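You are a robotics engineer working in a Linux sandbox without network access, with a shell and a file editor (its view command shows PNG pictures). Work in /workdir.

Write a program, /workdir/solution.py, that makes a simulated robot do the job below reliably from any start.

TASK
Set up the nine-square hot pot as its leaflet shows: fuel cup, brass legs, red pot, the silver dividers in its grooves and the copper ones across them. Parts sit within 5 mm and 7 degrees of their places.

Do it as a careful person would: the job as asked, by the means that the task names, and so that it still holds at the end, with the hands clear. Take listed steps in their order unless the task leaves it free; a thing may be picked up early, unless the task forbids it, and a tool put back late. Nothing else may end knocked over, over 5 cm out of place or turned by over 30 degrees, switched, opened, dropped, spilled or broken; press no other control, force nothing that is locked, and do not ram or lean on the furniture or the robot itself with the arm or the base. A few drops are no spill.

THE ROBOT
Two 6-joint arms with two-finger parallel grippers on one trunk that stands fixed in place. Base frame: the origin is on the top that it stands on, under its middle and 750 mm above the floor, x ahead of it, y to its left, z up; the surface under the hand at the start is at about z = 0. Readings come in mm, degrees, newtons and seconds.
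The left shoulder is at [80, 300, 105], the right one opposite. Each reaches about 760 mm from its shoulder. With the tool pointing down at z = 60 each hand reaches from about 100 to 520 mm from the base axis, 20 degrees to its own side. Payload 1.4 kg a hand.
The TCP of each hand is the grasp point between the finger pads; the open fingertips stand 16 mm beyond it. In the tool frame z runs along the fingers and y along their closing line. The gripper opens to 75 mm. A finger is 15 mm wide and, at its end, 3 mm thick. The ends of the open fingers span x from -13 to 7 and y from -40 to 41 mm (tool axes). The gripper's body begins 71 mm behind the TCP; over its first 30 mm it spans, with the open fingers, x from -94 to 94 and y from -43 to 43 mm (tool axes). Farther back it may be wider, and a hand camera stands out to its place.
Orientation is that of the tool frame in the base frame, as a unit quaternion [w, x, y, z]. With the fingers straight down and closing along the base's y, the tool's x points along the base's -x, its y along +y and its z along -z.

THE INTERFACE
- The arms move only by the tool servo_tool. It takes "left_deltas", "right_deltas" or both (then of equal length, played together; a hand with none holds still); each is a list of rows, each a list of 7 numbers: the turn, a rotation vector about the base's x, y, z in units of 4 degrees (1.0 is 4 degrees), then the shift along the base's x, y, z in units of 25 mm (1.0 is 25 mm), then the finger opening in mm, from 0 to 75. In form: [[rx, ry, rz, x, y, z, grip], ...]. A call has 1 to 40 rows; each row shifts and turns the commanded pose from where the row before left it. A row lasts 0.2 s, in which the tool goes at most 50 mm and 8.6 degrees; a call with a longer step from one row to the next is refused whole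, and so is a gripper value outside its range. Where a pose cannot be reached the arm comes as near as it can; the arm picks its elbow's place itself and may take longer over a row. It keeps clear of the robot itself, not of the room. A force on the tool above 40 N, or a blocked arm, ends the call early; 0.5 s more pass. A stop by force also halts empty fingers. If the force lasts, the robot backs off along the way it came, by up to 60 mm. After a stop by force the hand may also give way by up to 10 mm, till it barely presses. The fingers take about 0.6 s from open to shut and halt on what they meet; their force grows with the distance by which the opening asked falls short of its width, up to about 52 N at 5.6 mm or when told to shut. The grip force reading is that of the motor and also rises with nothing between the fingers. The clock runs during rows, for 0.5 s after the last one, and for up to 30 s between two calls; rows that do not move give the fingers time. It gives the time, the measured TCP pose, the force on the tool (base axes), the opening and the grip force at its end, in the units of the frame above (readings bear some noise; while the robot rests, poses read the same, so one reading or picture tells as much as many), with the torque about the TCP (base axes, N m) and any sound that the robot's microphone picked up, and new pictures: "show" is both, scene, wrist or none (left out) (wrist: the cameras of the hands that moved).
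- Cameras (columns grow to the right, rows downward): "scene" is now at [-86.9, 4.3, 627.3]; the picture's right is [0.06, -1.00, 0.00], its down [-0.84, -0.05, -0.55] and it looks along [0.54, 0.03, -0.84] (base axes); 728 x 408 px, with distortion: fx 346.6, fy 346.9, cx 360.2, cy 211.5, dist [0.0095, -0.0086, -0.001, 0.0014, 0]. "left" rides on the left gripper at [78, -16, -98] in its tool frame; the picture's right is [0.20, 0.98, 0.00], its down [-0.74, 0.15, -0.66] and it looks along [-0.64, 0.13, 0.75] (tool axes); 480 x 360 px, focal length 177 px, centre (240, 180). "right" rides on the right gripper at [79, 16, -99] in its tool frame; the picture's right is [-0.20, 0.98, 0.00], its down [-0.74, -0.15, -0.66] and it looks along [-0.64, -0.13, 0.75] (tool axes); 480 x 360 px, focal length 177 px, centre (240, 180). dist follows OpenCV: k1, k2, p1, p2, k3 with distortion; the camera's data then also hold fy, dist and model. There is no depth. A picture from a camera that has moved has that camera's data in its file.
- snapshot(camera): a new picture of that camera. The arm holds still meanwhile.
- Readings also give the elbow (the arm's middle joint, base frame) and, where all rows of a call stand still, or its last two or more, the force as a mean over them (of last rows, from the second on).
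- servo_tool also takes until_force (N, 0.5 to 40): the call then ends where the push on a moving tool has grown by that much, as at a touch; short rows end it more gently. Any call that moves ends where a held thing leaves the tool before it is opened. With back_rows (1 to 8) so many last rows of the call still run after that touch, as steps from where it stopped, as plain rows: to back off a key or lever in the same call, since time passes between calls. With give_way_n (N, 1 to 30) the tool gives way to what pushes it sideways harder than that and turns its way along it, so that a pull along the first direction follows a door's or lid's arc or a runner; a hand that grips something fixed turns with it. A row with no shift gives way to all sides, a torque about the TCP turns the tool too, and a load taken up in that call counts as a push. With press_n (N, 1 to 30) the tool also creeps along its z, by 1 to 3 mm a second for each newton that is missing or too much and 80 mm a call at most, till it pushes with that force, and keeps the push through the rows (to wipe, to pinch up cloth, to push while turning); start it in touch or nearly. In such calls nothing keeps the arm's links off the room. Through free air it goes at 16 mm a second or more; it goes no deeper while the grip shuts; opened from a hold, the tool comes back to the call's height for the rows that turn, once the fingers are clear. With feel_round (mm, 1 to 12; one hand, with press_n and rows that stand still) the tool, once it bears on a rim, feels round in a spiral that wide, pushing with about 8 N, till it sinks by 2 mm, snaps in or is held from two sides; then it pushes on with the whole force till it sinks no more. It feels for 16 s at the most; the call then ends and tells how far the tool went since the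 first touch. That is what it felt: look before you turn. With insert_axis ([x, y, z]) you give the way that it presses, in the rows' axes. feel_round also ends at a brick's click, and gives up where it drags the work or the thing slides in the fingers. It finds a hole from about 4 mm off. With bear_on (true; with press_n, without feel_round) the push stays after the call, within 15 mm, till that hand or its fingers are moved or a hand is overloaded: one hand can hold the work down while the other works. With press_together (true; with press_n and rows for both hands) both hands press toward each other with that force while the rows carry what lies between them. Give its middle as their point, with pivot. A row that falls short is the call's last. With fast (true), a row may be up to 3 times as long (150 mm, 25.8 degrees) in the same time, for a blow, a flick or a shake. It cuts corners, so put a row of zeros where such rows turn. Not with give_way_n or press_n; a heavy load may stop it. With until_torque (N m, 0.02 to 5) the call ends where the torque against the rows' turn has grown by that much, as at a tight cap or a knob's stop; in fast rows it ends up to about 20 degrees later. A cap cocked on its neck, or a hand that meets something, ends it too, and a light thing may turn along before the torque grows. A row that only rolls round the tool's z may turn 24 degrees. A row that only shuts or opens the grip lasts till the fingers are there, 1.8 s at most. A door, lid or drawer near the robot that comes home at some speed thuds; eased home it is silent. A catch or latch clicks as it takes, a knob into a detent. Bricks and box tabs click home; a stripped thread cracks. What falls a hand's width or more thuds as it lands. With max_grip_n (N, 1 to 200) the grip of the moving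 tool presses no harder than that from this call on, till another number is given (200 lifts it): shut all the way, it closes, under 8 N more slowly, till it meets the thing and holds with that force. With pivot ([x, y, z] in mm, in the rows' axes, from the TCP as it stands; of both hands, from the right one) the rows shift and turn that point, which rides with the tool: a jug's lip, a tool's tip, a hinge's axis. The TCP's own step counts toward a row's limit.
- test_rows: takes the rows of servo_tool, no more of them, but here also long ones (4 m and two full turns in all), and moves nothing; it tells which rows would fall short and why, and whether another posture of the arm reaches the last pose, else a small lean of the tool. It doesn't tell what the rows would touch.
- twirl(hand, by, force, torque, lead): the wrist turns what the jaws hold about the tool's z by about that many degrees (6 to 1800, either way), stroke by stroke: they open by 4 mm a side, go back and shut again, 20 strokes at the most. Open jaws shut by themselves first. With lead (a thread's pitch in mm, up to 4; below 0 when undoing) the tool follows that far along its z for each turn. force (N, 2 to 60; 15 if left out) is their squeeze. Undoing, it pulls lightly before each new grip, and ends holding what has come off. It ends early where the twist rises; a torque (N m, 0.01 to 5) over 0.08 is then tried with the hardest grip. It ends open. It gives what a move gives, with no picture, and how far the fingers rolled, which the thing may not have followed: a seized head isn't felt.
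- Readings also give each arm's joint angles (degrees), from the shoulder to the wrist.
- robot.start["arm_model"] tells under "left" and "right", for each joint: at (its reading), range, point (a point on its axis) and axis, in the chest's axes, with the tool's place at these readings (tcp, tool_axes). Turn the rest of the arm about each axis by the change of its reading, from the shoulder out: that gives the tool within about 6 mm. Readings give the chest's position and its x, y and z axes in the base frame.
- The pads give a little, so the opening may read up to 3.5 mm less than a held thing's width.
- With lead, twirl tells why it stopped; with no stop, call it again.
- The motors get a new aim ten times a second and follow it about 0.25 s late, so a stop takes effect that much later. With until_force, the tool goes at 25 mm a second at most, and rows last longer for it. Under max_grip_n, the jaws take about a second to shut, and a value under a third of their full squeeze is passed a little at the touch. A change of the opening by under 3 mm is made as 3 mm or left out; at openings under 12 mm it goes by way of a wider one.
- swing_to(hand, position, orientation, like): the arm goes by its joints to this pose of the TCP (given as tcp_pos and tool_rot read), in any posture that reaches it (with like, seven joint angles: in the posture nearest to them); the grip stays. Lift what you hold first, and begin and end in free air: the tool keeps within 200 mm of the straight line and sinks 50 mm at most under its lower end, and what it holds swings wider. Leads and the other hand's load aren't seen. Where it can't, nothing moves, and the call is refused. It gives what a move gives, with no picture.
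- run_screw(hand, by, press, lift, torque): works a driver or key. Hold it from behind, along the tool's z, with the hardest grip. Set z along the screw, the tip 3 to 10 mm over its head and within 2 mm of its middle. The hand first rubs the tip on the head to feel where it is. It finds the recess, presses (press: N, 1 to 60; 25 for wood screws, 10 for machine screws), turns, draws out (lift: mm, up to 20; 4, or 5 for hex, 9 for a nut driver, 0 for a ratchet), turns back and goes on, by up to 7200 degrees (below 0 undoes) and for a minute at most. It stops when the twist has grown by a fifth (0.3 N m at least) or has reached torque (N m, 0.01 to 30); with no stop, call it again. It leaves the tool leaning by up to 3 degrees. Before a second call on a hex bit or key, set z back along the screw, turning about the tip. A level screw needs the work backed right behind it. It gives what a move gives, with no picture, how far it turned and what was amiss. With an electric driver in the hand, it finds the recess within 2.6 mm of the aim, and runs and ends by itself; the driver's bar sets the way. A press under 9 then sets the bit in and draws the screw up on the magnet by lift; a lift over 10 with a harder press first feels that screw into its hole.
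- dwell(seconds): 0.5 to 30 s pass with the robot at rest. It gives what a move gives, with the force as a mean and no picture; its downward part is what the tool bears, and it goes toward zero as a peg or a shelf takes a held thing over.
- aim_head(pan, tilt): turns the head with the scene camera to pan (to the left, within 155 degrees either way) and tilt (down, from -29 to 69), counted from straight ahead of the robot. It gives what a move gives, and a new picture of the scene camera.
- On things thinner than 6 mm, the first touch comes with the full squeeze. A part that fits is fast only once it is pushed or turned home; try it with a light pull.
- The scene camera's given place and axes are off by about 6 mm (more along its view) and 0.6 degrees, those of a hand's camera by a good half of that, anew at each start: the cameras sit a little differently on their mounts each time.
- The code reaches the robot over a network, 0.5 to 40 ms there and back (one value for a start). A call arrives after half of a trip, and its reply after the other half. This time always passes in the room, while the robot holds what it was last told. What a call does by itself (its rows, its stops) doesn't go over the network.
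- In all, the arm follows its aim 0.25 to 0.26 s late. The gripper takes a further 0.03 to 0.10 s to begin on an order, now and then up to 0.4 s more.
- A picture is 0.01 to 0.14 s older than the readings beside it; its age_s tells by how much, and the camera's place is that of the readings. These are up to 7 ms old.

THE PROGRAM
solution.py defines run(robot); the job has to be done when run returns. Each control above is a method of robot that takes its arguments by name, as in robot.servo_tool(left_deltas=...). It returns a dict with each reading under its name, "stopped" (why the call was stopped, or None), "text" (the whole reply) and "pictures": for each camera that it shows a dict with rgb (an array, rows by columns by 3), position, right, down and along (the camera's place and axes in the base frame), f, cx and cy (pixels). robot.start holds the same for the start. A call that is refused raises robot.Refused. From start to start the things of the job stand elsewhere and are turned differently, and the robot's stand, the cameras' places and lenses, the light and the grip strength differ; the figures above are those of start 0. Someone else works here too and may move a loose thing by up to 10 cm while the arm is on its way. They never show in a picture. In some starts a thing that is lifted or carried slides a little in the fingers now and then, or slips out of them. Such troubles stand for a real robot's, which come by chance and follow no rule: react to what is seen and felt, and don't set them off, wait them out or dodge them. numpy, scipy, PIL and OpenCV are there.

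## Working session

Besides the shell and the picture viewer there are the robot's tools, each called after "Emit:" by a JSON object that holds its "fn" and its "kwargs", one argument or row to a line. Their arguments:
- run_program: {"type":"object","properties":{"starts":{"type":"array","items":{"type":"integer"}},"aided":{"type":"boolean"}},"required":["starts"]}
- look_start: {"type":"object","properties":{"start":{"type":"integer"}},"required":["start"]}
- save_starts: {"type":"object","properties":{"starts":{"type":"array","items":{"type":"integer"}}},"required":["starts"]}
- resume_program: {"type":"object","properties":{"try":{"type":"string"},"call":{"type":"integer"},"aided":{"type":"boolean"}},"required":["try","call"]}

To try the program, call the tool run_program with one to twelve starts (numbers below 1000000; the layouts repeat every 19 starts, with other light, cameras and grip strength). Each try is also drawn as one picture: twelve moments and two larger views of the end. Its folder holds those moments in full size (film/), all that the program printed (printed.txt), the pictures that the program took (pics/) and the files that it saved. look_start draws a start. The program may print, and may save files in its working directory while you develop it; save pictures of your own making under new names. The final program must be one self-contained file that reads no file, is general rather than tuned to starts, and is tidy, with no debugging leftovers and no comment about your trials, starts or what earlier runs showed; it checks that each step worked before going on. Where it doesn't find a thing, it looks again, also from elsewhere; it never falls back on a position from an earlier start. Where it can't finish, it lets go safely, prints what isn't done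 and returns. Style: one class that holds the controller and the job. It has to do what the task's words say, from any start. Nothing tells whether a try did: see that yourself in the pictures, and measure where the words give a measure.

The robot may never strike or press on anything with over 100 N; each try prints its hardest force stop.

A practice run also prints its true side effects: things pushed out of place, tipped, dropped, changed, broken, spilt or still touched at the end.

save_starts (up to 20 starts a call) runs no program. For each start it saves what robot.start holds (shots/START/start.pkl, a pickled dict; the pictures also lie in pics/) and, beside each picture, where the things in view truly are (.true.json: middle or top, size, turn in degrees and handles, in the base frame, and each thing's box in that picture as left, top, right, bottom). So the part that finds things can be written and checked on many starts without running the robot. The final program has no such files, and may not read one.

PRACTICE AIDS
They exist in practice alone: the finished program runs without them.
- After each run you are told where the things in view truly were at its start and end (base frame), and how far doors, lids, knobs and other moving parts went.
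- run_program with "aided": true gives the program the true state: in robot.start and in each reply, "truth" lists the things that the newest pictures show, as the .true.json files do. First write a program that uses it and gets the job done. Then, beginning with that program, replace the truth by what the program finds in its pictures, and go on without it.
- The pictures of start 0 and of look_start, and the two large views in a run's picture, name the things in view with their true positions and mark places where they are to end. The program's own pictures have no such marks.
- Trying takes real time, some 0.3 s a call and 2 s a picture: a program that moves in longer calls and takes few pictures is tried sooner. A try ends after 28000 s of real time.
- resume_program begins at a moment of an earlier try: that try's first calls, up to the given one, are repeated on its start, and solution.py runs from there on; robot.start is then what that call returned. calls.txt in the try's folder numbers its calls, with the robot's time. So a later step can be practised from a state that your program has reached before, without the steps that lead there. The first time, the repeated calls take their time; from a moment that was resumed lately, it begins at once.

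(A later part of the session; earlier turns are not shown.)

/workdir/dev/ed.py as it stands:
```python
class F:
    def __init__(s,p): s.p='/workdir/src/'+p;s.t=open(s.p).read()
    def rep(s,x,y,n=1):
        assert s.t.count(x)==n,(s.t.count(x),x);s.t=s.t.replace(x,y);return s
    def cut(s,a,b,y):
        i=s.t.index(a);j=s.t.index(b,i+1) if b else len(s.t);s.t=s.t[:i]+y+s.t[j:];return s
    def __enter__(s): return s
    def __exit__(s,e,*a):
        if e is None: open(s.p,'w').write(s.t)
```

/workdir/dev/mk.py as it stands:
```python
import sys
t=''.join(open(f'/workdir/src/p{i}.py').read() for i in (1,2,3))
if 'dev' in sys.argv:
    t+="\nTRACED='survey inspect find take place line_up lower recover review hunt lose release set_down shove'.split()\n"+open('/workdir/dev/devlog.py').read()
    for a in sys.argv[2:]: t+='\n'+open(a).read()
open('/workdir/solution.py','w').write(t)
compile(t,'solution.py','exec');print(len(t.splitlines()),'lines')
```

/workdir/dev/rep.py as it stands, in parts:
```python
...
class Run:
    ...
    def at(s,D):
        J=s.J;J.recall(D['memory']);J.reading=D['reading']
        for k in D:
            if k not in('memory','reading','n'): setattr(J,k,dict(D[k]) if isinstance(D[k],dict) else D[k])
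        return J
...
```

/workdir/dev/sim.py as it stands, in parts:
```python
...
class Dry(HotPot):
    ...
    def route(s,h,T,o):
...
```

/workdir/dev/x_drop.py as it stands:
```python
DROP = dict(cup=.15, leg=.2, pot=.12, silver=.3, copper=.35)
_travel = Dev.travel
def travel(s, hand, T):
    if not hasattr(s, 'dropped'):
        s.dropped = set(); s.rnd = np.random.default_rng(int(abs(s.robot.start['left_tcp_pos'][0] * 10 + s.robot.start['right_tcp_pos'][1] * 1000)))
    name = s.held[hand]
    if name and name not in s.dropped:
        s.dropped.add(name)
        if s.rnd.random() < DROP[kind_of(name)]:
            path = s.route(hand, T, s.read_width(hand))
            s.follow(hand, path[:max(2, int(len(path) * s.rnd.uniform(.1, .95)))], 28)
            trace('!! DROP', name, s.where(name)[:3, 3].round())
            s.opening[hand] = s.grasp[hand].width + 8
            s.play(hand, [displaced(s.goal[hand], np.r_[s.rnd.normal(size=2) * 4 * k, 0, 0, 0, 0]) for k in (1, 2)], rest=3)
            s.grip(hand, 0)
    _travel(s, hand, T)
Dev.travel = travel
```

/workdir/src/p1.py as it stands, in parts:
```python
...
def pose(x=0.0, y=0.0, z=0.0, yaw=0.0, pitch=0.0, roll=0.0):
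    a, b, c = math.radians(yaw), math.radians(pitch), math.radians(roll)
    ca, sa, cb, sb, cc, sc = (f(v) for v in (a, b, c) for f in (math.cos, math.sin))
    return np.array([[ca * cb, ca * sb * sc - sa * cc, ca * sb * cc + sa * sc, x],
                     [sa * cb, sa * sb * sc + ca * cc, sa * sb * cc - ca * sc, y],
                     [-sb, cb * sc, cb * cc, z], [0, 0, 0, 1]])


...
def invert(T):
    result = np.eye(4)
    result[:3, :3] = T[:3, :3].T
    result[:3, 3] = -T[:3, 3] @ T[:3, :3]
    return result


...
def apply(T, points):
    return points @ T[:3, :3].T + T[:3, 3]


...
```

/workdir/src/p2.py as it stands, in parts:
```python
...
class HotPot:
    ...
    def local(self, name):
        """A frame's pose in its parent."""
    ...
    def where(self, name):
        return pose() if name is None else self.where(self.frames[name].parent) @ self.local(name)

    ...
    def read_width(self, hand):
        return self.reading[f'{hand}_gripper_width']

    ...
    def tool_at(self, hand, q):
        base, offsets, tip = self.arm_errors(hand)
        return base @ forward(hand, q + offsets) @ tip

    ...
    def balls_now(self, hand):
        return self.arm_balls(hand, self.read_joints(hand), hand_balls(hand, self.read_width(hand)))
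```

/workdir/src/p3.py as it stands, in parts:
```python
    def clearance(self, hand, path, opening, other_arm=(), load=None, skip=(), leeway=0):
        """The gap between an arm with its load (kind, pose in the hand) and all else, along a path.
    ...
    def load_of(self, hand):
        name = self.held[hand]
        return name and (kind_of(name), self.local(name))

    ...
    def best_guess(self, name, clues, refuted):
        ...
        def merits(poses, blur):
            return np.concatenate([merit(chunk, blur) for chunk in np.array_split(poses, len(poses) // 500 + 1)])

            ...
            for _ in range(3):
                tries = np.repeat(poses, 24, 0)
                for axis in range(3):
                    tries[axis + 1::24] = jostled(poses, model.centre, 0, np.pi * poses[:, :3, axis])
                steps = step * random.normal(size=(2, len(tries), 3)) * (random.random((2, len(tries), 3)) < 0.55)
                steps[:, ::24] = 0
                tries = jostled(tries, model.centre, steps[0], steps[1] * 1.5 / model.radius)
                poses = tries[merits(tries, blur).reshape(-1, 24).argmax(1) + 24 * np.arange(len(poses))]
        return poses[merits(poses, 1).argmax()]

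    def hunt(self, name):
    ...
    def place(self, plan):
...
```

Emit:
{"fn": "run_program", "kwargs": {
  "starts": [1013,1014],
  "aided": true
}}

```text
start 1013: the program ran to its end; ended at 1226 s after 558 calls; force stops 0; side effects: none; picture: runs/026_start1013/film.png
truly, at the start (base frame, mm): cast iron stove plate middle [326.0, 56.0, 14.0], turned 8.0 degrees; fuel cup middle [489.0, 152.0, 19.0], turned 88.0 degrees; brass stove leg middle [325.0, -233.0, 54.0], turned -74.0 degrees; brass stove leg middle [299.0, -145.0, 54.0], turned -74.0 degrees; brass stove leg middle [366.0, -221.0, 54.0], turned -74.0 degrees; brass stove leg middle [341.0, -133.0, 54.0], turned -74.0 degrees; red hot pot middle [383.0, 303.0, 32.0], turned 0.0 degrees; silver divider middle [172.0, -228.0, 34.0], turned -74.0 degrees; silver divider middle [206.0, -219.0, 34.0], turned -74.0 degrees; copper divider middle [240.0, -209.0, 34.0], turned -74.0 degrees; copper divider middle [273.0, -199.0, 34.0], turned -74.0 degrees; blue drying rack middle [263.0, -203.0, 11.0], turned -74.0 degrees; end board middle [294.0, -445.0, 24.0], turned -90.0 degrees; square dish middle [387.0, 478.0, 14.0], turned -84.0 degrees; grooved side board middle [390.0, -495.0, 29.0], turned -90.0 degrees; grooved side board middle [342.0, -495.0, 29.0], turned -90.0 degrees
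truly, at the end (base frame, mm): cast iron stove plate middle [326.0, 56.0, 14.0], turned 8.0 degrees; brass stove leg middle [280.0, -6.0, 58.0], turned -127.0 degrees; brass stove leg middle [264.0, 102.0, 58.0], turned 143.0 degrees; red hot pot middle [328.0, 56.0, 120.0], turned -81.0 degrees; silver divider middle [360.0, 61.0, 118.0], turned -82.0 degrees; silver divider middle [295.0, 51.0, 118.0], turned -82.0 degrees; copper divider middle [323.0, 89.0, 118.0], turned -172.0 degrees; copper divider middle [332.0, 24.0, 118.0], turned -172.0 degrees; end board middle [294.0, -445.0, 24.0], turned -90.0 degrees; grooved side board middle [342.0, -495.0, 29.0], turned -90.0 degrees; small triangular dish middle [257.0, 492.0, 14.0], turned -170.0 degrees; end board middle [294.0, -545.0, 24.0], turned -90.0 degrees; green drying rack middle [342.0, -495.0, 1.0], turned -90.0 degrees; grooved side board middle [390.0, -495.0, 29.0], turned -90.0 degrees; ribbed drain board middle [177.0, -500.0, -1.0], turned -86.0 degrees; square dish middle [387.0, 478.0, 14.0], turned -84.0 degrees
!! TURNED
Trouble: hack.
!! found pot at [331.  55. 119.] tilt 0 true [326.0, 57.0, 120.0] tilt 0  cpu 106
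Trouble: the copper 1 does not go in.
!! found copper 2 at [336.  21. 120.] tilt 0 true [332.0, 24.0, 118.0] tilt 1 seated cpu 116
The hot pot is set up.
cpu 384.484439485 calls 558 t 1225.6

start 1014: the program ran to its end; ended at 892 s after 461 calls; force stops 0; side effects: none; picture: runs/026_start1014/film.png
truly, at the start (base frame, mm): cast iron stove plate middle [298.0, -123.0, 14.0], turned -98.0 degrees; fuel cup middle [483.0, -97.0, 19.0], turned 77.0 degrees; brass stove leg middle [335.0, -420.0, 54.0], turned -86.0 degrees; brass stove leg middle [329.0, -328.0, 54.0], turned -86.0 degrees; brass stove leg middle [378.0, -417.0, 54.0], turned -86.0 degrees; brass stove leg middle [372.0, -325.0, 54.0], turned -86.0 degrees; red hot pot middle [302.0, 127.0, 32.0], turned 6.0 degrees; silver divider middle [187.0, -383.0, 34.0], turned -86.0 degrees; silver divider middle [222.0, -380.0, 34.0], turned -86.0 degrees; copper divider middle [257.0, -378.0, 34.0], turned -86.0 degrees; copper divider middle [292.0, -376.0, 34.0], turned -86.0 degrees; square dish middle [387.0, 328.0, 14.0], turned -84.0 degrees; small triangular dish middle [497.0, 380.0, 14.0], turned -82.0 degrees; ribbed drain board middle [177.0, -650.0, -1.0], turned -86.0 degrees; end board middle [294.0, -595.0, 24.0], turned -90.0 degrees; small triangular dish middle [257.0, 342.0, 14.0], turned -170.0 degrees
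truly, at the end (base frame, mm): cast iron stove plate middle [298.0, -123.0, 14.0], turned -98.0 degrees; brass stove leg middle [236.0, -169.0, 58.0], turned -143.0 degrees; brass stove leg middle [252.0, -61.0, 58.0], turned 127.0 degrees; red hot pot middle [299.0, -123.0, 120.0], turned -8.0 degrees; silver divider middle [303.0, -91.0, 118.0], turned -8.0 degrees; silver divider middle [294.0, -156.0, 118.0], turned -8.0 degrees; copper divider middle [332.0, -128.0, 118.0], turned 82.0 degrees; copper divider middle [266.0, -119.0, 118.0], turned 81.0 degrees; lacquer tray middle [317.0, 515.0, 9.0], turned -90.0 degrees; blue drying rack middle [281.0, -377.0, 11.0], turned -86.0 degrees; small triangular dish middle [257.0, 342.0, 14.0], turned -170.0 degrees; end board middle [294.0, -595.0, 24.0], turned -90.0 degrees; grooved side board middle [342.0, -645.0, 29.0], turned -90.0 degrees; square dish middle [387.0, 328.0, 14.0], turned -84.0 degrees; green drying rack middle [342.0, -645.0, 1.0], turned -90.0 degrees; grooved side board middle [390.0, -645.0, 29.0], turned -90.0 degrees
!! TURNED
Trouble: hack.
!! found pot at [ 290. -123.  119.] tilt 0 true [300.0, -123.0, 120.0] tilt 0  cpu 104
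The hot pot is set up.
cpu 219.392743355 calls 461 t 891.8
```

```bash
cd /workdir/dev && cat > e_v8c.py <<'EOF'
from ed import *
with F('p3.py') as f:
    f.rep("""        return poses[merits(poses, 1).argmax()]
""","""        T = poses[merits(poses, 1).argmax()]
        # The pot looks the same after half a turn, but the dividers in it would change places.
        return T @ pose(yaw=180) if name == 'pot' and T[:3, 0] @ self.lost[name][:3, 0] < 0 else T
""")
EOF
python e_v8c.py; cd ..; python dev/mk.py dev dev/x_drop.py; grep -n "does not go in" -B30 runs/026_start1013/trace.txt | grep -v "^[0-9]*-     #" | tail -20
```

```text
2145 lines
799-#468 t=934 lower <copper 1 right>
800-#474 t=945 line_up <copper 1 right>
823-#480 t=951 lower <copper 1 right>
824:#486 ! place: the copper 1 does not go in
```

Emit:
{"fn": "run_program", "kwargs": {
  "starts": [1015,1016,1017,1018,1019,1020],
  "aided": true
}}

```text
start 1015: the program ran to its end; ended at 4192 s after 871 calls; force stops 1, the hardest at 54 N; side effects: none; picture: runs/027_start1015/film.png
truly, at the start (base frame, mm): cast iron stove plate middle [249.0, 38.0, 14.0], turned 173.0 degrees; fuel cup middle [444.0, 32.0, 19.0], turned -14.0 degrees; brass stove leg middle [351.0, -250.0, 54.0], turned -79.0 degrees; brass stove leg middle [334.0, -160.0, 54.0], turned -79.0 degrees; brass stove leg middle [393.0, -242.0, 54.0], turned -79.0 degrees; brass stove leg middle [376.0, -152.0, 54.0], turned -79.0 degrees; red hot pot middle [386.0, 284.0, 32.0], turned -2.0 degrees; silver divider middle [200.0, -232.0, 34.0], turned -79.0 degrees; silver divider middle [235.0, -226.0, 34.0], turned -79.0 degrees; copper divider middle [269.0, -219.0, 34.0], turned -79.0 degrees;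 copper divider middle [303.0, -213.0, 34.0], turned -79.0 degrees; blue drying rack middle [292.0, -215.0, 11.0], turned -79.0 degrees; square dish middle [387.0, 478.0, 14.0], turned -84.0 degrees; end board middle [294.0, -445.0, 24.0], turned -90.0 degrees; grooved side board middle [390.0, -495.0, 29.0], turned -90.0 degrees; grooved side board middle [342.0, -495.0, 29.0], turned -90.0 degrees
truly, at the end (base frame, mm): cast iron stove plate middle [249.0, 38.0, 14.0], turned 173.0 degrees; brass stove leg middle [347.0, 112.0, 38.0], turned -143.0 degrees; brass stove leg middle [201.0, 99.0, 58.0], turned 128.0 degrees; brass stove leg middle [187.0, -10.0, 58.0], turned -142.0 degrees; red hot pot middle [248.0, 37.0, 120.0], turned -7.0 degrees; silver divider middle [244.0, 5.0, 118.0], turned -7.0 degrees; silver divider middle [253.0, 70.0, 118.0], turned -7.0 degrees; copper divider middle [282.0, 34.0, 118.0], turned -97.0 degrees; copper divider middle [216.0, 42.0, 118.0], turned -97.0 degrees; end board middle [294.0, -445.0, 24.0], turned -90.0 degrees; small triangular dish middle [257.0, 492.0, 14.0], turned -170.0 degrees; grooved side board middle [342.0, -495.0, 29.0], turned -90.0 degrees; end board middle [294.0, -545.0, 24.0], turned -90.0 degrees; green drying rack middle [342.0, -495.0, 1.0], turned -90.0 degrees; ribbed drain board middle [177.0, -500.0, -1.0], turned -86.0 degrees; grooved side board middle [390.0, -495.0, 29.0], turned -90.0 degrees
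!! DROP leg 2 [ 371. -106.  123.]
Trouble: a part has slipped out.
!! found leg 2 at [394. -43.   3.] tilt 90 true [398.0, -50.0, 4.0] tilt 90  cpu 88
!! DROP leg 1 [ 326. -123.   61.]
Trouble: a part has slipped out.
!! found leg 1 at [ 337. -179.   35.] tilt 69 true [339.0, -186.0, 35.0] tilt 70  cpu 89
!! DROP copper 1 [274. -83. 174.]
Trouble: a part has slipped out.
Trouble: the copper 1 is nowhere to be seen.
Trouble: the copper 1 is nowhere to be seen.
Trouble: the copper 1 is nowhere to be seen.
!! found copper 1 at [250. -50. 149.] tilt 9 true [269.0, -91.0, 147.0] tilt 33  cpu 190
!! found copper 1 at [265. -84.  13.] tilt 112 true [268.0, -89.0, 13.0] tilt 111  cpu 94
Trouble: no hand can bring the copper to its place.
!! found copper 1 at [265. -84.  13.] tilt 113 true [268.0, -89.0, 13.0] tilt 111  cpu 95
Trouble: no hand can bring the copper to its place.
!! found copper 1 at [265. -84.  13.] tilt 113 true [268.0, -89.0, 13.0] tilt 111  cpu 94
Trouble: no hand can bring the copper to its place.
!! found copper 1 at [265. -84.  13.] tilt 112 true [268.0, -89.0, 13.0] tilt 111  cpu 90
!! found copper 1 at [266. -87.   4.] tilt 96 true [268.0, -90.0, 6.0] tilt 97  cpu 84
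Trouble: the pot is not where it was.
The pot was felt to go in, but does not show in the pictures.
!! found pot at [242.  43. 120.] tilt 0 true [290.0, 217.0, 39.0] tilt 4 seated cpu 400
Trouble: the pot is not where it was.
The pot was felt to go in, but does not show in the pictures.
!! found pot at [242.  43. 120.] tilt 0 true [290.0, 217.0, 39.0] tilt 4 seated cpu 360
Trouble: the pot is not where it was.
   #715 STOPPED stopped in row 19 (left hand): the force on the tool passed its limit at 54 N (the readings are from after the stop); the commanded pose is now the measured one
Trouble: the left arm stopped short: stopped in row 19 (left hand): the force on the tool passed its limit at 54 N (the readings are from after the stop); the commanded pose is now the measured one.
!! found pot at [282. 229.  36.] tilt 3 true [290.0, 217.0, 39.0] tilt 4  cpu 461
!! found copper 1 at [364. -26.  27.] tilt 0 true [369.0, -33.0, 26.0] tilt 0  cpu 99
The hot pot is set up.
cpu 3495.43324559 calls 871 t 4191.5

start 1016: the program ran to its end; ended at 891 s after 421 calls; force stops 0; side effects: none; picture: runs/027_start1016/film.png
truly, at the start (base frame, mm): cast iron stove plate middle [237.0, -61.0, 14.0], turned -107.0 degrees; fuel cup middle [432.0, 5.0, 19.0], turned 3.0 degrees; brass stove leg middle [417.0, -359.0, 54.0], turned -84.0 degrees; brass stove leg middle [408.0, -268.0, 54.0], turned -84.0 degrees; brass stove leg middle [460.0, -355.0, 54.0], turned -84.0 degrees; brass stove leg middle [451.0, -264.0, 54.0], turned -84.0 degrees; red hot pot middle [346.0, 195.0, 32.0], turned -1.0 degrees; silver divider middle [268.0, -328.0, 34.0], turned -84.0 degrees; silver divider middle [303.0, -324.0, 34.0], turned -84.0 degrees; copper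 divider middle [338.0, -321.0, 34.0], turned -84.0 degrees; copper divider middle [373.0, -317.0, 34.0], turned -84.0 degrees; blue drying rack middle [362.0, -318.0, 11.0], turned -84.0 degrees; square dish middle [387.0, 378.0, 14.0], turned -84.0 degrees; small triangular dish middle [497.0, 430.0, 14.0], turned -82.0 degrees; small triangular dish middle [257.0, 392.0, 14.0], turned -170.0 degrees; end board middle [294.0, -545.0, 24.0], turned -90.0 degrees
truly, at the end (base frame, mm): cast iron stove plate middle [237.0, -61.0, 14.0], turned -107.0 degrees; brass stove leg middle [305.0, -25.0, 58.0], turned 28.0 degrees; brass stove leg middle [169.0, -98.0, 58.0], turned -152.0 degrees; brass stove leg middle [201.0, 7.0, 58.0], turned 118.0 degrees; red hot pot middle [237.0, -62.0, 120.0], turned -16.0 degrees; silver divider middle [246.0, -31.0, 118.0], turned -16.0 degrees; silver divider middle [227.0, -94.0, 118.0], turned -16.0 degrees; copper divider middle [268.0, -72.0, 118.0], turned -106.0 degrees; copper divider middle [206.0, -53.0, 118.0], turned 74.0 degrees; end board middle [294.0, -545.0, 24.0], turned -90.0 degrees; small triangular dish middle [257.0, 392.0, 14.0], turned -170.0 degrees; lacquer tray middle [317.0, 565.0, 9.0], turned -90.0 degrees; grooved side board middle [342.0, -595.0, 29.0], turned -90.0 degrees; square dish middle [387.0, 378.0, 14.0], turned -84.0 degrees; green drying rack middle [342.0, -595.0, 1.0], turned -90.0 degrees; grooved side board middle [390.0, -595.0, 29.0], turned -90.0 degrees
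!! DROP copper 1 [ 343. -264.  204.]
Trouble: a part has slipped out.
!! found copper 1 at [ 349. -262.   23.] tilt 90 true [348.0, -258.0, 24.0] tilt 90  cpu 121
The hot pot is set up.
cpu 256.661345105 calls 421 t 890.7

start 1017: the program ran to its end; ended at 1351 s after 469 calls; force stops 0; side effects: none; picture: runs/027_start1017/film.png
truly, at the start (base frame, mm): cast iron stove plate middle [268.0, 62.0, 14.0], turned -88.0 degrees; fuel cup middle [427.0, 123.0, 19.0], turned -75.0 degrees; brass stove leg middle [337.0, -225.0, 54.0], turned -98.0 degrees; brass stove leg middle [349.0, -134.0, 54.0], turned -98.0 degrees; brass stove leg middle [380.0, -231.0, 54.0], turned -98.0 degrees; brass stove leg middle [392.0, -140.0, 54.0], turned -98.0 degrees; red hot pot middle [276.0, 317.0, 32.0], turned -1.0 degrees; silver divider middle [199.0, -160.0, 34.0], turned -98.0 degrees; silver divider middle [234.0, -165.0, 34.0], turned -98.0 degrees; copper divider middle [269.0, -170.0, 34.0], turned -98.0 degrees; copper divider middle [303.0, -174.0, 34.0], turned -98.0 degrees; blue drying rack middle [293.0, -173.0, 11.0], turned -98.0 degrees; square dish middle [337.0, 478.0, 14.0], turned -84.0 degrees; grooved side board middle [340.0, -495.0, 29.0], turned -90.0 degrees; grooved side board middle [292.0, -495.0, 29.0], turned -90.0 degrees; green drying rack middle [292.0, -495.0, 1.0], turned -90.0 degrees
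truly, at the end (base frame, mm): cast iron stove plate middle [268.0, 62.0, 14.0], turned -88.0 degrees; brass stove leg middle [215.0, 5.0, 58.0], turned -133.0 degrees; brass stove leg middle [212.0, 115.0, 58.0], turned 137.0 degrees; red hot pot middle [269.0, 63.0, 120.0], turned 2.0 degrees; silver divider middle [268.0, 95.0, 118.0], turned 2.0 degrees; silver divider middle [270.0, 29.0, 118.0], turned -178.0 degrees; copper divider middle [302.0, 63.0, 118.0], turned -88.0 degrees; copper divider middle [237.0, 60.0, 118.0], turned 92.0 degrees; grooved side board middle [292.0, -495.0, 29.0], turned -90.0 degrees; end board middle [244.0, -445.0, 24.0], turned -90.0 degrees; grooved side board middle [340.0, -495.0, 29.0], turned -90.0 degrees; end board middle [244.0, -545.0, 24.0], turned -90.0 degrees; small triangular dish middle [207.0, 492.0, 14.0], turned -170.0 degrees; green drying rack middle [292.0, -495.0, 1.0], turned -90.0 degrees; square dish middle [337.0, 478.0, 14.0], turned -84.0 degrees; ribbed drain board middle [127.0, -500.0, -1.0], turned -86.0 degrees
!! DROP leg 2 [218.   2.  75.]
Trouble: a part has slipped out.
!! found leg 2 at [218.   0.  58.] tilt 0 true [215.0, 5.0, 58.0] tilt 0 seated cpu 87
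!! DROP pot [302. 190. 135.]
Trouble: a part has slipped out.
!! found pot at [305. 191.  88.] tilt 41 true [301.0, 197.0, 86.0] tilt 40  cpu 253
!! DROP copper 2 [ 304. -180.  136.]
Trouble: a part has slipped out.
!! found copper 2 at [ 303. -184.   33.] tilt 6 true [301.0, -176.0, 34.0] tilt 5  cpu 84
   #399 STOPPED stopped in row 7 (right hand): the held thing left the tool; the commanded pose is now the measured one
Trouble: the right arm stopped short: stopped in row 7 (right hand): the held thing left the tool; the commanded pose is now the measured one.
!! found copper 2 at [ 270. -183.   23.] tilt 91 true [270.0, -177.0, 24.0] tilt 90  cpu 83
The hot pot is set up.
cpu 644.149959602 calls 469 t 1350.9

start 1018: the program ran to its end; ended at 782 s after 409 calls; force stops 0; side effects: none; picture: runs/027_start1018/film.png
truly, at the start (base frame, mm): cast iron stove plate middle [262.0, 53.0, 14.0], turned 167.0 degrees; fuel cup middle [449.0, 152.0, 19.0], turned -104.0 degrees; brass stove leg middle [433.0, -260.0, 54.0], turned -93.0 degrees; brass stove leg middle [437.0, -169.0, 54.0], turned -93.0 degrees; brass stove leg middle [476.0, -263.0, 54.0], turned -93.0 degrees; brass stove leg middle [480.0, -171.0, 54.0], turned -93.0 degrees; red hot pot middle [327.0, 309.0, 32.0], turned -3.0 degrees; silver divider middle [290.0, -207.0, 34.0], turned -93.0 degrees; silver divider middle [325.0, -209.0, 34.0], turned -93.0 degrees; copper divider middle [360.0, -210.0, 34.0], turned -93.0 degrees; copper divider middle [395.0, -212.0, 34.0], turned -93.0 degrees; blue drying rack middle [384.0, -212.0, 11.0], turned -93.0 degrees; end board middle [294.0, -445.0, 24.0], turned -90.0 degrees; square dish middle [387.0, 478.0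, 14.0], turned -84.0 degrees; grooved side board middle [390.0, -495.0, 29.0], turned -90.0 degrees; grooved side board middle [342.0, -495.0, 29.0], turned -90.0 degrees
truly, at the end (base frame, mm): cast iron stove plate middle [262.0, 53.0, 14.0], turned 167.0 degrees; brass stove leg middle [196.0, 11.0, 58.0], turned -148.0 degrees; brass stove leg middle [222.0, 118.0, 58.0], turned 122.0 degrees; red hot pot middle [261.0, 52.0, 120.0], turned -12.0 degrees; silver divider middle [268.0, 84.0, 118.0], turned -12.0 degrees; silver divider middle [254.0, 19.0, 118.0], turned -12.0 degrees; copper divider middle [294.0, 45.0, 118.0], turned -103.0 degrees; copper divider middle [229.0, 59.0, 118.0], turned -103.0 degrees; end board middle [294.0, -445.0, 24.0], turned -90.0 degrees; small triangular dish middle [257.0, 492.0, 14.0], turned -170.0 degrees; grooved side board middle [342.0, -495.0, 29.0], turned -90.0 degrees; end board middle [294.0, -545.0, 24.0], turned -90.0 degrees; green drying rack middle [342.0, -495.0, 1.0], turned -90.0 degrees; grooved side board middle [390.0, -495.0, 29.0], turned -90.0 degrees; ribbed drain board middle [177.0, -500.0, -1.0], turned -86.0 degrees; square dish middle [387.0, 478.0, 14.0], turned -84.0 degrees
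The hot pot is set up.
cpu 133.293395735 calls 409 t 782.0

start 1019: the program ran to its end; ended at 3387 s after 875 calls; force stops 0; side effects: none; picture: runs/027_start1019/film.png
truly, at the start (base frame, mm): cast iron stove plate middle [316.0, 29.0, 14.0], turned -107.0 degrees; fuel cup middle [492.0, 123.0, 19.0], turned 88.0 degrees; brass stove leg middle [405.0, -268.0, 54.0], turned -82.0 degrees; brass stove leg middle [392.0, -177.0, 54.0], turned -82.0 degrees; brass stove leg middle [447.0, -262.0, 54.0], turned -82.0 degrees; brass stove leg middle [435.0, -171.0, 54.0], turned -82.0 degrees; red hot pot middle [271.0, 300.0, 32.0], turned -5.0 degrees; silver divider middle [255.0, -242.0, 34.0], turned -82.0 degrees; silver divider middle [290.0, -238.0, 34.0], turned -82.0 degrees; copper divider middle [324.0, -233.0, 34.0], turned -82.0 degrees; copper divider middle [359.0, -228.0, 34.0], turned -82.0 degrees; blue drying rack middle [348.0, -229.0, 11.0], turned -82.0 degrees; end board middle [294.0, -445.0, 24.0], turned -90.0 degrees; square dish middle [387.0, 478.0, 14.0], turned -84.0 degrees; grooved side board middle [390.0, -495.0, 29.0], turned -90.0 degrees; grooved side board middle [342.0, -495.0, 29.0], turned -90.0 degrees
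truly, at the end (base frame, mm): cast iron stove plate middle [316.0, 29.0, 14.0], turned -107.0 degrees; brass stove leg middle [280.0, 97.0, 58.0], turned 118.0 degrees; brass stove leg middle [247.0, -7.0, 58.0], turned -153.0 degrees; red hot pot middle [317.0, 27.0, 120.0], turned -17.0 degrees; silver divider middle [307.0, -5.0, 118.0], turned 163.0 degrees; silver divider middle [327.0, 58.0, 118.0], turned -17.0 degrees; copper divider middle [349.0, 17.0, 118.0], turned -107.0 degrees; copper divider middle [286.0, 37.0, 118.0], turned -107.0 degrees; end board middle [294.0, -445.0, 24.0], turned -90.0 degrees; grooved side board middle [342.0, -495.0, 29.0], turned -90.0 degrees; small triangular dish middle [257.0, 492.0, 14.0], turned -170.0 degrees; end board middle [294.0, -545.0, 24.0], turned -90.0 degrees; green drying rack middle [342.0, -495.0, 1.0], turned -90.0 degrees; grooved side board middle [390.0, -495.0, 29.0], turned -90.0 degrees; ribbed drain board middle [177.0, -500.0, -1.0], turned -86.0 degrees; square dish middle [387.0, 478.0, 14.0], turned -84.0 degrees
le: no hand can bring the leg to its place.
!! found leg 2 at [ 314. -260.   46.] tilt 81 true [315.0, -258.0, 47.0] tilt 81  cpu 61
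Trouble: no hand can bring the leg to its place.
!! found leg 2 at [ 314. -260.   46.] tilt 81 true [315.0, -258.0, 47.0] tilt 81  cpu 61
Trouble: no hand can bring the leg to its place.
!! found leg 2 at [ 314. -260.   47.] tilt 81 true [315.0, -258.0, 47.0] tilt 81  cpu 53
!! found leg 2 at [ 309. -226.   46.] tilt 81 true [310.0, -223.0, 47.0] tilt 81  cpu 50
Trouble: no hand can bring the leg to its place.
!! found leg 2 at [ 309. -225.   46.] tilt 81 true [310.0, -223.0, 47.0] tilt 81  cpu 52
Trouble: no hand can bring the leg to its place.
!! found leg 2 at [ 309. -226.   46.] tilt 81 true [310.0, -223.0, 47.0] tilt 81  cpu 54
Trouble: no hand can bring the leg to its place.
!! found leg 2 at [ 309. -225.   47.] tilt 81 true [310.0, -223.0, 47.0] tilt 81  cpu 52
!! found leg 2 at [ 305. -195.   46.] tilt 81 true [306.0, -193.0, 47.0] tilt 81  cpu 62
Trouble: no hand can bring the leg to its place.
!! found leg 2 at [ 305. -195.   46.] tilt 81 true [306.0, -193.0, 47.0] tilt 81  cpu 67
Trouble: no hand can bring the leg to its place.
!! found leg 2 at [ 305. -195.   46.] tilt 81 true [306.0, -193.0, 47.0] tilt 81  cpu 69
Trouble: no hand can bring the leg to its place.
!! found leg 2 at [ 305. -195.   46.] tilt 81 true [306.0, -193.0, 47.0] tilt 81  cpu 69
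!! found leg 2 at [ 300. -164.   45.] tilt 78 true [301.0, -161.0, 45.0] tilt 79  cpu 64
Trouble: no hand can bring the leg to its place.
!! found leg 2 at [ 300. -163.   45.] tilt 78 true [301.0, -161.0, 45.0] tilt 79  cpu 65
Trouble: no hand can bring the leg to its place.
!! found leg 2 at [ 300. -164.   45.] tilt 78 true [301.0, -161.0, 45.0] tilt 79  cpu 69
Trouble: no hand can bring the leg to its place.
!! found leg 2 at [ 300. -163.   46.] tilt 78 true [301.0, -161.0, 45.0] tilt 79  cpu 72
!! found leg 2 at [ 299. -147.   46.] tilt 66 true [300.0, -144.0, 47.0] tilt 67  cpu 67
!! DROP silver 1 [263.  36. 177.]
Trouble: the silver 1 has turned in the fingers.
   #654 STOPPED stopped in row 12 (left hand): the held thing left the tool; the commanded pose is now the measured one
Trouble: the left arm stopped short: stopped in row 12 (left hand): the held thing left the tool; the commanded pose is now the measured one.
!! found silver 1 at [310.  28.  95.] tilt 90 true [310.0, 28.0, 94.0] tilt 90  cpu 94
The hot pot is set up.
cpu 1861.720676052 calls 875 t 3386.8

start 1020: the program ran to its end; ended at 904 s after 409 calls; force stops 0; side effects: none; picture: runs/027_start1020/film.png
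truly, at the start (base frame, mm): cast iron stove plate middle [339.0, -68.0, 14.0], turned -89.0 degrees; fuel cup middle [497.0, 65.0, 19.0], turned 90.0 degrees; brass stove leg middle [366.0, -367.0, 54.0], turned -99.0 degrees; brass stove leg middle [381.0, -276.0, 54.0], turned -99.0 degrees; brass stove leg middle [408.0, -374.0, 54.0], turned -99.0 degrees; brass stove leg middle [423.0, -283.0, 54.0], turned -99.0 degrees; red hot pot middle [373.0, 208.0, 32.0], turned -5.0 degrees; silver divider middle [230.0, -297.0, 34.0], turned -99.0 degrees; silver divider middle [265.0, -303.0, 34.0], turned -99.0 degrees; copper divider middle [299.0, -309.0, 34.0], turned -99.0 degrees; copper divider middle [334.0, -315.0, 34.0], turned -99.0 degrees; square dish middle [387.0, 378.0, 14.0], turned -84.0 degrees; blue drying rack middle [323.0, -313.0, 11.0], turned -99.0 degrees; small triangular dish middle [497.0, 430.0, 14.0], turned -82.0 degrees; small triangular dish middle [257.0, 392.0, 14.0], turned -170.0 degrees; end board middle [294.0, -545.0, 24.0], turned -90.0 degrees
truly, at the end (base frame, mm): cast iron stove plate middle [339.0, -68.0, 14.0], turned -89.0 degrees; brass stove leg middle [283.0, -14.0, 58.0], turned 136.0 degrees; brass stove leg middle [285.0, -124.0, 58.0], turned -134.0 degrees; red hot pot middle [340.0, -67.0, 120.0], turned -89.0 degrees; silver divider middle [373.0, -66.0, 118.0], turned -88.0 degrees; silver divider middle [307.0, -68.0, 118.0], turned -88.0 degrees; copper divider middle [341.0, -100.0, 118.0], turned -179.0 degrees; copper divider middle [339.0, -34.0, 118.0], turned -179.0 degrees; end board middle [294.0, -545.0, 24.0], turned -90.0 degrees; small triangular dish middle [257.0, 392.0, 14.0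], turned -170.0 degrees; lacquer tray middle [317.0, 565.0, 9.0], turned -90.0 degrees; grooved side board middle [342.0, -595.0, 29.0], turned -90.0 degrees; square dish middle [387.0, 378.0, 14.0], turned -84.0 degrees; green drying rack middle [342.0, -595.0, 1.0], turned -90.0 degrees; grooved side board middle [390.0, -595.0, 29.0], turned -90.0 degrees; end board middle [294.0, -645.0, 24.0], turned -90.0 degrees
!! DROP copper 2 [ 342. -307.   98.]
Trouble: a part has slipped out.
!! found copper 2 at [ 339. -304.   31.] tilt 3 true [334.0, -311.0, 34.0] tilt 0  cpu 121
The hot pot is set up.
cpu 265.736102181 calls 409 t 903.9
```

```bash
cd /workdir && grep -v "^     #" runs/027_start1015/trace.txt | awk '/DROP copper/{f=1} f' | grep -v guess | cut -c1-160 | head -120
```

```text
!! DROP copper 1 [274. -83. 174.]
#417 ! place: a part has slipped out
#417 t=1010 recover
#418 t=1014 lose copper 1
#419 t=1016 review
#421 t=1022 hunt copper 1
#442 ! hunt: the copper 1 is nowhere to be seen
#442 ! review: the copper 1 is nowhere to be seen
#442 t=1288 recover
#443 t=1322 review
#445 t=1325 hunt copper 1
#465 ! hunt: the copper 1 is nowhere to be seen
#465 ! review: the copper 1 is nowhere to be seen
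#465 t=1560 recover
#466 t=1593 review
#468 t=1596 hunt copper 1
#489 ! hunt: the copper 1 is nowhere to be seen
#489 ! review: the copper 1 is nowhere to be seen
#489 t=1844 recover
#490 t=1878 review
#492 t=1881 hunt copper 1
!! found copper 1 at [250. -50. 149.] tilt 9 true [269.0, -91.0, 147.0] tilt 33  cpu 190
#505 t=2030 find []
#507 t=2064 inspect
#509 t=2068 review
#511 t=2073 shove copper 1
#516 t=2087 lose copper 1
#519 t=2098 review
#521 t=2104 hunt copper 1
!! found copper 1 at [265. -84.  13.] tilt 112 true [268.0, -89.0, 13.0] tilt 111  cpu 94
#528 t=2179 find []
#530 t=2214 take <copper 2 right>
#539 t=2238 place <copper 2 right>
#540 t=2244 line_up <copper 2 right>
#545 t=2249 lower <copper 2 right>
#559 t=2272 release right
#562 t=2276 review
#564 t=2283 recover
#565 t=2307 lose copper 1
#565 t=2307 review
#566 t=2307 hunt copper 1
!! found copper 1 at [265. -84.  13.] tilt 113 true [268.0, -89.0, 13.0] tilt 111  cpu 95
#573 t=2382 find []
#575 t=2417 inspect
#577 t=2421 review
#579 t=2426 recover
#580 t=2449 lose copper 1
#580 t=2449 review
#581 t=2449 hunt copper 1
!! found copper 1 at [265. -84.  13.] tilt 113 true [268.0, -89.0, 13.0] tilt 111  cpu 94
#588 t=2527 find []
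#590 t=2562 inspect
#592 t=2566 review
#594 t=2571 recover
#595 t=2593 lose copper 1
#595 t=2593 review
#596 t=2593 hunt copper 1
!! found copper 1 at [265. -84.  13.] tilt 112 true [268.0, -89.0, 13.0] tilt 111  cpu 90
#603 t=2667 find []
#605 t=2702 inspect
#607 t=2706 review
#609 t=2711 shove copper 1
#612 t=2723 lose copper 1
#615 t=2734 review
#617 t=2740 hunt copper 1
!! found copper 1 at [266. -87.   4.] tilt 96 true [268.0, -90.0, 6.0] tilt 97  cpu 84
#624 t=2812 find []
#626 t=2845 take <copper 1 right>
#639 t=2879 take <copper 1 left>
#651 t=2900 release right
#655 t=2913 place <copper 1 left>
#656 t=2919 line_up <copper 1 left>
#657 ! line_up: the pot is not where it was
#657 ! place: the pot is not where it was
#657 t=2919 recover
#658 t=2924 review
#660 t=2931 inspect
#662 t=2938 lose pot
#662 t=2938 review
#664 t=2944 hunt pot
!! found pot at [242.  43. 120.] tilt 0 true [290.0, 217.0, 39.0] tilt 4 seated cpu 400
#681 t=3176 find []
#683 t=3212 place <copper 1 left>
#684 t=3220 line_up <copper 1 left>
#685 ! line_up: the pot is not where it was
#685 ! place: the pot is not where it was
#685 t=3220 recover
#686 t=3225 review
#688 t=3232 inspect
#690 t=3240 lose pot
#690 t=3240 review
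#692 t=3246 hunt pot
!! found pot at [242.  43. 120.] tilt 0 true [290.0, 217.0, 39.0] tilt 4 seated cpu 360
#709 t=3482 find []
#711 t=3517 place <copper 1 left>
#712 t=3526 line_up <copper 1 left>
#713 ! line_up: the pot is not where it was
#713 ! place: the pot is not where it was
#713 t=3526 recover
#714 t=3531 set_down left
   #715 STOPPED stopped in row 19 (left hand): the force on the tool passed its limit at 54 N (the readings are from after the stop); the commanded pose is now 
#715 ! set_down: the left arm stopped short: stopped in row 19 (left hand): the force on the tool passed its limit at 54 N (the readings are from after the stop
#715 ! recover: the left arm stopped short: stopped in row 19 (left hand): the force on the tool passed its limit at 54 N (the readings are from after the stop)
#715 t=3538 review
#717 t=3544 inspect
#719 t=3553 lose pot
#719 t=3553 review
#721 t=3559 hunt pot
!! found pot at [282. 229.  36.] tilt 3 true [290.0, 217.0, 39.0] tilt 4  cpu 461
#738 t=3804 find []
#740 t=3840 set_down left
#743 t=3854 lose copper 1
#743 t=3854 release left
#745 t=3858 review
#747 t=3863 hunt copper 1
!! found copper 1 at [364. -26.  27.] tilt 0 true [369.0, -33.0, 26.0] tilt 0  cpu 99
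#754 t=3944 find []
#756 t=3978 take <pot left>
#769 t=3996 place <pot left>
#770 t=4002 line_up <pot left>
```

View /workdir/runs/027_start1015/film.png

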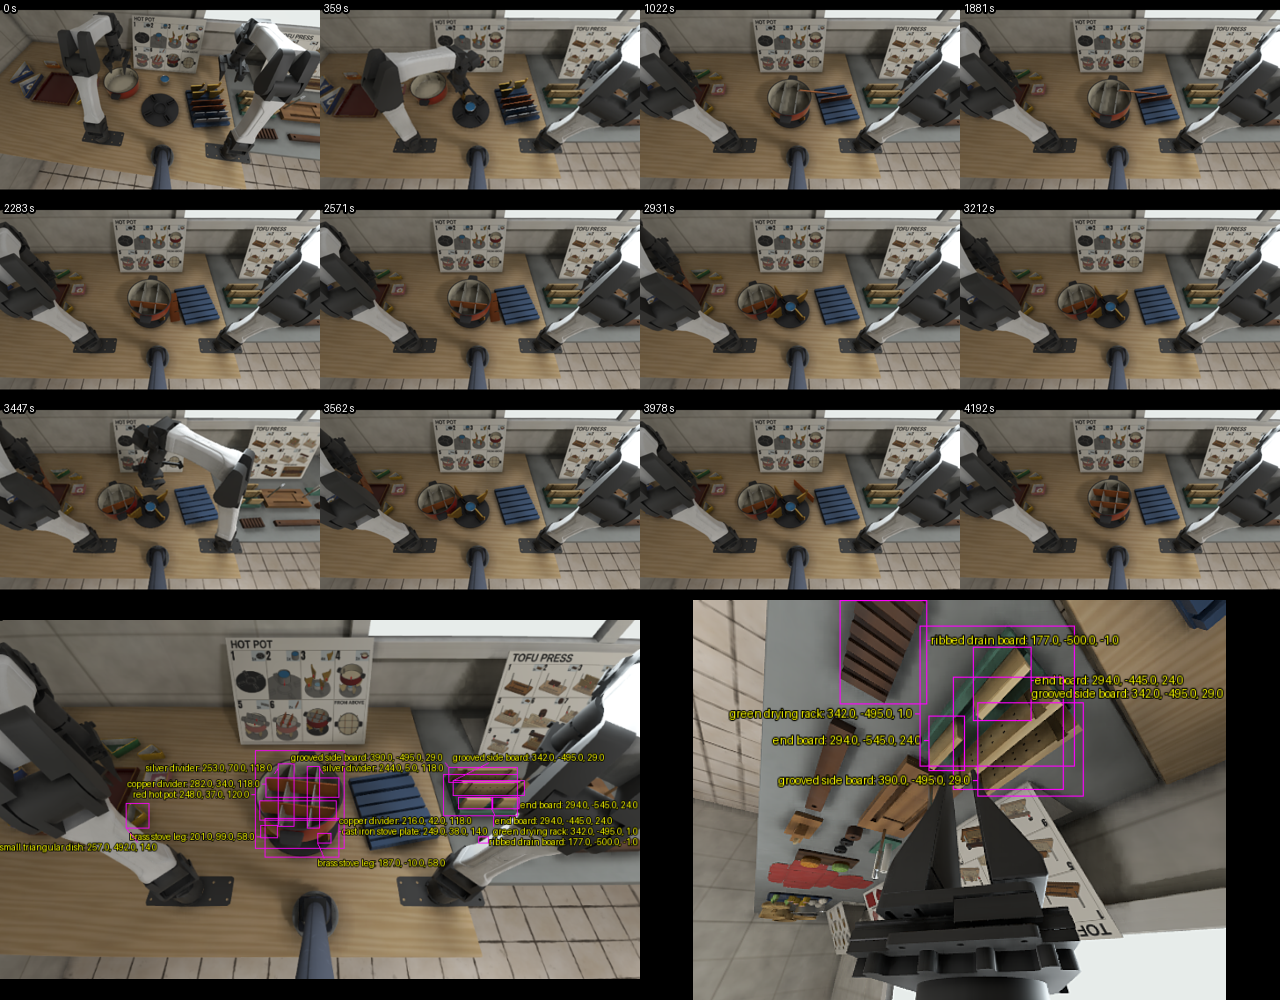

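```bash
cd /workdir/dev && cat > t60.py <<'EOF'
exec(open('/workdir/dev/rep.py').read().split("if __name__")[0])
R=Run(sys.argv[1])
for n in range(int(sys.argv[2]),int(sys.argv[3])):
    c=R.calls[n];e=c[3]
    tr=[(t['name'][:8],np.round(t['centre']),round(t['tilt'])) for t in e.get('truth') or [] if any(k in t['name'] for k in sys.argv[4].split(','))] if e['pictures'] else ''
    h=[k[0] for k in c[2] if 'deltas' in k]
    s=''
    if h:
        H='left' if h[0]=='l' else 'right';s=f"{len(c[2][H+'_deltas'])} {np.round(e[H+'_tcp_pos'])} F{np.round(e[H+'_ft_force'])} w{e[H+'_gripper_width']}"
    print(n,c[1],h,list(e['pictures']),s,tr)
EOF
python t60.py 027_start1015 624 660 "hot pot,copper"; grep -n "^#62[6-9]\|#6[345][0-9] " ../runs/027_start1015/trace.txt | grep "pot" | head
```

```text
624 snapshot [] ['right']  [('red hot ', array([248.,  40., 120.]), 0), ('copper d', array([268., -90.,   6.]), 97), ('copper d', array([215.,  43., 118.]), 0)]
625 servo_tool ['r'] [] 18 [ 262. -468.  178.] F[-1.  2. -2.] w0.0 
626 snapshot [] ['scene']  [('red hot ', array([248.,  40., 120.]), 0), ('copper d', array([268., -90.,   6.]), 97), ('copper d', array([215.,  43., 118.]), 0)]
627 servo_tool ['r'] [] 40 [ 167. -165.   82.] F[ 0.  0. -0.] w59.2 
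628 servo_tool ['r'] [] 10 [ 195. -101.   79.] F[-0. -1.  0.] w59.2 
629 snapshot [] ['right']  [('red hot ', array([248.,  40., 120.]), 0), ('copper d', array([268., -90.,   6.]), 97), ('copper d', array([215.,  43., 118.]), 0)]
630 servo_tool ['r'] [] 5 [ 207. -100.   61.] F[0. 0. 1.] w59.2 
631 servo_tool ['r'] [] 3 [ 208. -101.   58.] F[-0. -0.  1.] w59.2 
632 snapshot [] ['right']  [('red hot ', array([248.,  40., 120.]), 0), ('copper d', array([268., -90.,   6.]), 97), ('copper d', array([215.,  43., 118.]), 0)]
633 servo_tool ['r'] [] 6 [ 224. -103.   22.] F[-0. -1.  1.] w59.2 
634 servo_tool ['r'] [] 5 [ 225. -104.   18.] F[-2. -1.  5.] w59.0 
635 servo_tool ['r'] [] 5 [ 226. -103.   18.] F[-0. -2.  0.] w50.9 
636 servo_tool ['r'] [] 9 [ 224. -105.   50.] F[-1. -1. -4.] w50.9 
637 servo_tool ['r'] [] 3 [ 224. -106.   50.] F[-1. -4. -2.] w50.9 
638 servo_tool ['r'] [] 3 [ 224. -105.   51.] F[-2. -2. -3.] w50.9 
639 snapshot [] ['right']  [('red hot ', array([249.,  41., 120.]), 0), ('copper d', array([266., -93.,  37.]), 98), ('copper d', array([217.,  44., 118.]), 0)]
640 servo_tool ['r'] [] 25 [341.  46. 212.] F[-1. -1. -1.] w51.0 
641 snapshot [] ['right']  [('red hot ', array([290., 217.,  39.]), 4), ('copper d', array([383.,  48., 205.]), 62), ('copper d', array([262., 206.,  38.]), 4), ('hot pot ', array([640.,  45., 133.]), 0)]
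642 servo_tool ['l'] [] 18 [369. 109. 242.] F[1. 0. 1.] w16.0 
643 snapshot [] ['left']  [('red hot ', array([290., 217.,  39.]), 4), ('copper d', array([383.,  48., 205.]), 62), ('copper d', array([262., 206.,  38.]), 4), ('hot pot ', array([640.,  45., 133.]), 0)]
644 servo_tool ['l'] [] 5 [368.  89. 233.] F[3. 1. 1.] w16.0 
645 servo_tool ['l'] [] 3 [368.  89. 235.] F[ 0. -0. -1.] w16.0 
646 servo_tool ['l'] [] 3 [370.  89. 236.] F[2. 1. 1.] w16.0 
647 servo_tool ['l'] [] 3 [370.  89. 236.] F[0. 0. 0.] w16.0 
648 snapshot [] ['left']  [('red hot ', array([290., 217.,  39.]), 4), ('copper d', array([384.,  48., 205.]), 62), ('copper d', array([262., 206.,  38.]), 4), ('hot pot ', array([640.,  45., 133.]), 0)]
649 servo_tool ['l'] [] 6 [371.  52. 223.] F[1. 0. 1.] w16.0 
650 servo_tool ['l'] [] 3 [372.  52. 220.] F[-2. -0. -0.] w16.0 
651 servo_tool ['l'] [] 5 [373.  52. 220.] F[-3.  0.  1.] w2.6 
652 servo_tool ['r'] [] 5 [342.  48. 213.] F[-1.  0.  0.] w59.0 
653 servo_tool ['r'] [] 9 [302.  36. 258.] F[ 0. -1. -1.] w59.0 
654 servo_tool ['r'] [] 39 [ 263. -469.  178.] F[ 1. -1. -0.] w59.0 
655 snapshot [] ['left']  [('red hot ', array([290., 217.,  39.]), 4), ('copper d', array([384.,  48., 205.]), 62), ('copper d', array([262., 206.,  38.]), 4)]
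656 servo_tool ['l'] [] 27 [273.  23. 211.] F[ 2. -2.  2.] w2.6 
657 snapshot [] ['left']  [('red hot ', array([290., 217.,  39.]), 4), ('copper d', array([279.,  36., 193.]), 2), ('copper d', array([262., 206.,  38.]), 4)]
658 dwell [] []  
659 servo_tool ['l'] [] 32 [264. 470. 281.] F[ 0. -1. -2.] w2.6 
1155:     #657 l pot       share 0.29 surprise 1.53 evidence -23.39 moved [ 0. -0. -0.] [-0. -0.  0.]
1156:     #657 l pot       share 0.34 surprise 1.49 evidence -18.17 moved [-8.8 -4.6 -0. ] [ 0.   0.  -2.5]
1157:     #657 l pot       share 0.34 surprise 2.21 evidence -16.85 moved [-7.6  0.1 -0. ] [-0.  -0.   7.6]
1158:     #657 l pot       share 0.35 surprise 2.78 evidence -11.47 moved [-11.4  -2.8  -0. ] [ 0.   0.  -9.3]
1159:#657 ! line_up: the pot is not where it was
1160:#657 ! place: the pot is not where it was
```

```bash
cd /workdir/dev && cat > t61.py <<'EOF'
exec(open('/workdir/dev/rep.py').read().split("if __name__")[0])
R=Run('027_start1015')
e=[e for e in R.log if e['kind']=='take' and e['before']['n']==639][0]
J=R.at(e['before']);p=e['a'][0];name=p['name'];T=p['meeting'].place@invert(J.local(name))
J.fumbles=0
path=J.route('right',T,J.read_width('right'))
B=J.balls_now('left')
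g=J.clearance('right',path,51,B,J.load_of('right'));g0=J.clearance('right',path,51,B)
for q,a,b in zip(path,g,g0): print(J.tool_at('right',q)[:3,3],f'{a:.1f} {b:.1f}',apply(J.tool_at('right',q)@J.local(name),np.array([[88,0,26],[-88,0,26.]])).ravel())
print(J.where('pot'),J.where(name))
EOF
python t61.py
```

```text
[214.7 -91.4  54.2] -3.3 -3.3 [353.2 -75.4  39.6 178.7 -98.1  38.9]
[214.7 -91.4  64. ] -3.5 -3.5 [353.2 -75.4  49.4 178.7 -98.1  48.7]
[214.7 -91.4  73.8] -3.5 -3.5 [353.2 -75.4  59.1 178.7 -98.1  58.4]
[214.7 -91.4  83.5] -3.6 -3.6 [353.2 -75.4  68.9 178.7 -98.1  68.2]
[214.7 -91.4  93.3] -3.6 -3.6 [353.2 -75.4  78.7 178.7 -98.1  78. ]
[214.7 -91.4 103.1] -3.6 -3.6 [353.2 -75.4  88.5 178.7 -98.1  87.8]
[214.7 -91.4 112.9] -3.7 -3.7 [353.2 -75.4  98.3 178.7 -98.1  97.5]
[214.7 -91.4 122.7] -3.7 -3.7 [353.2 -75.4 108.  178.7 -98.1 107.3]
[214.7 -91.4 132.4] -1.1 -1.1 [353.2 -75.4 117.8 178.7 -98.1 117.1]
[214.7 -91.4 142.2] -0.8 -0.8 [353.2 -75.4 127.6 178.7 -98.1 126.9]
[214.7 -91.4 152. ] 1.5 1.5 [353.2 -75.4 137.4 178.7 -98.1 136.7]
[214.7 -91.4 161.8] 2.1 2.1 [353.2 -75.4 147.2 178.7 -98.1 146.4]
[214.7 -91.4 171.5] 4.2 5.4 [353.2 -75.4 156.9 178.7 -98.1 156.2]
[214.7 -91.4 181.3] 10.5 11.7 [353.2 -75.4 166.7 178.7 -98.1 166. ]
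[214.7 -91.4 191.1] 20.2 21.5 [353.2 -75.4 176.5 178.7 -98.1 175.8]
[214.7 -91.4 200.9] 29.9 31.3 [353.2 -75.4 186.3 178.7 -98.1 185.6]
[214.7 -91.2 210.7] 40.0 41.7 [353.3 -74.8 197.2 178.8 -97.6 195. ]
[214.7 -91.4 220.4] 47.2 47.2 [353.4 -74.4 208.9 178.9 -97.2 204.2]
[214.7 -91.4 230.2] 47.0 47.0 [353.5 -74.  220.6 179.1 -96.6 213.4]
[214.7 -91.1 240.1] 46.7 46.7 [353.6 -73.3 232.4 179.3 -95.7 222.8]
[214.7 -91.1 240.1] 46.7 46.7 [353.6 -73.3 232.4 179.3 -95.7 222.8]
[221.6 -78.8 240.1] 47.1 47.1 [360.9 -64.  234.7 186.3 -82.  222.2]
[228.6 -66.8 240.1] 47.5 47.5 [368.3 -55.1 236.9 193.5 -68.5 221.7]
[235.9 -54.8 240.1] 47.9 47.9 [375.8 -46.6 238.9 200.9 -55.  221.2]
[243.3 -43.1 240.1] 48.2 48.2 [383.4 -38.5 240.9 208.6 -41.7 220.8]
[250.9 -31.6 240.1] 48.4 48.4 [391.1 -30.7 242.6 216.5 -28.5 220.5]
[258.7 -20.3 240.1] 48.6 48.6 [398.8 -23.4 244.2 224.6 -15.5 220.2]
[266.6  -9.2 240. ] 48.7 48.7 [406.6 -16.4 245.6 233.   -2.7 220. ]
[274.7   1.7 240. ] 48.8 48.8 [414.3  -9.8 246.9 241.5   9.8 219.9]
[283.   12.3 240. ] 48.8 48.8 [422.1  -3.5 247.9 250.3  22.1 219.9]
[291.4  22.6 240. ] 48.9 48.9 [429.9   2.5 248.8 259.2  34.  219.9]
[299.9  32.7 240. ] 50.8 50.8 [437.7   8.2 249.4 268.3  45.7 220. ]
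[308.6  42.4 240. ] 52.7 52.7 [445.5  13.6 249.8 277.5  57.1 220.1]
[317.3  51.9 240. ] 54.6 54.6 [453.2  18.7 250.1 286.9  68.  220.3]
[326.2  61.  240. ] 56.6 56.6 [461.   23.5 250.2 296.4  78.7 220.6]
[326.2  61.  240. ] 56.6 56.6 [461.   23.5 250.2 296.4  78.7 220.6]
[326.2  61.  232.5] 49.6 54.0 [461.   23.5 242.7 296.4  78.7 213.1]
[326.2  61.  225. ] 42.1 46.5 [461.   23.5 235.2 296.4  78.7 205.6]
[326.2  61.  217.5] 36.2 39.0 [461.   23.5 227.7 296.4  78.7 198.1]
[[  1.    0.1  -0.  240.6]
 [ -0.1   1.   -0.   42.6]
 [  0.    0.    1.   87.1]
 [  0.    0.    0.    1. ]] [[   1.     0.    -0.1  267.9]
 [   0.1   -0.1    1.  -114.5]
 [  -0.    -1.    -0.1   40.8]
 [   0.     0.     0.     1. ]]
```

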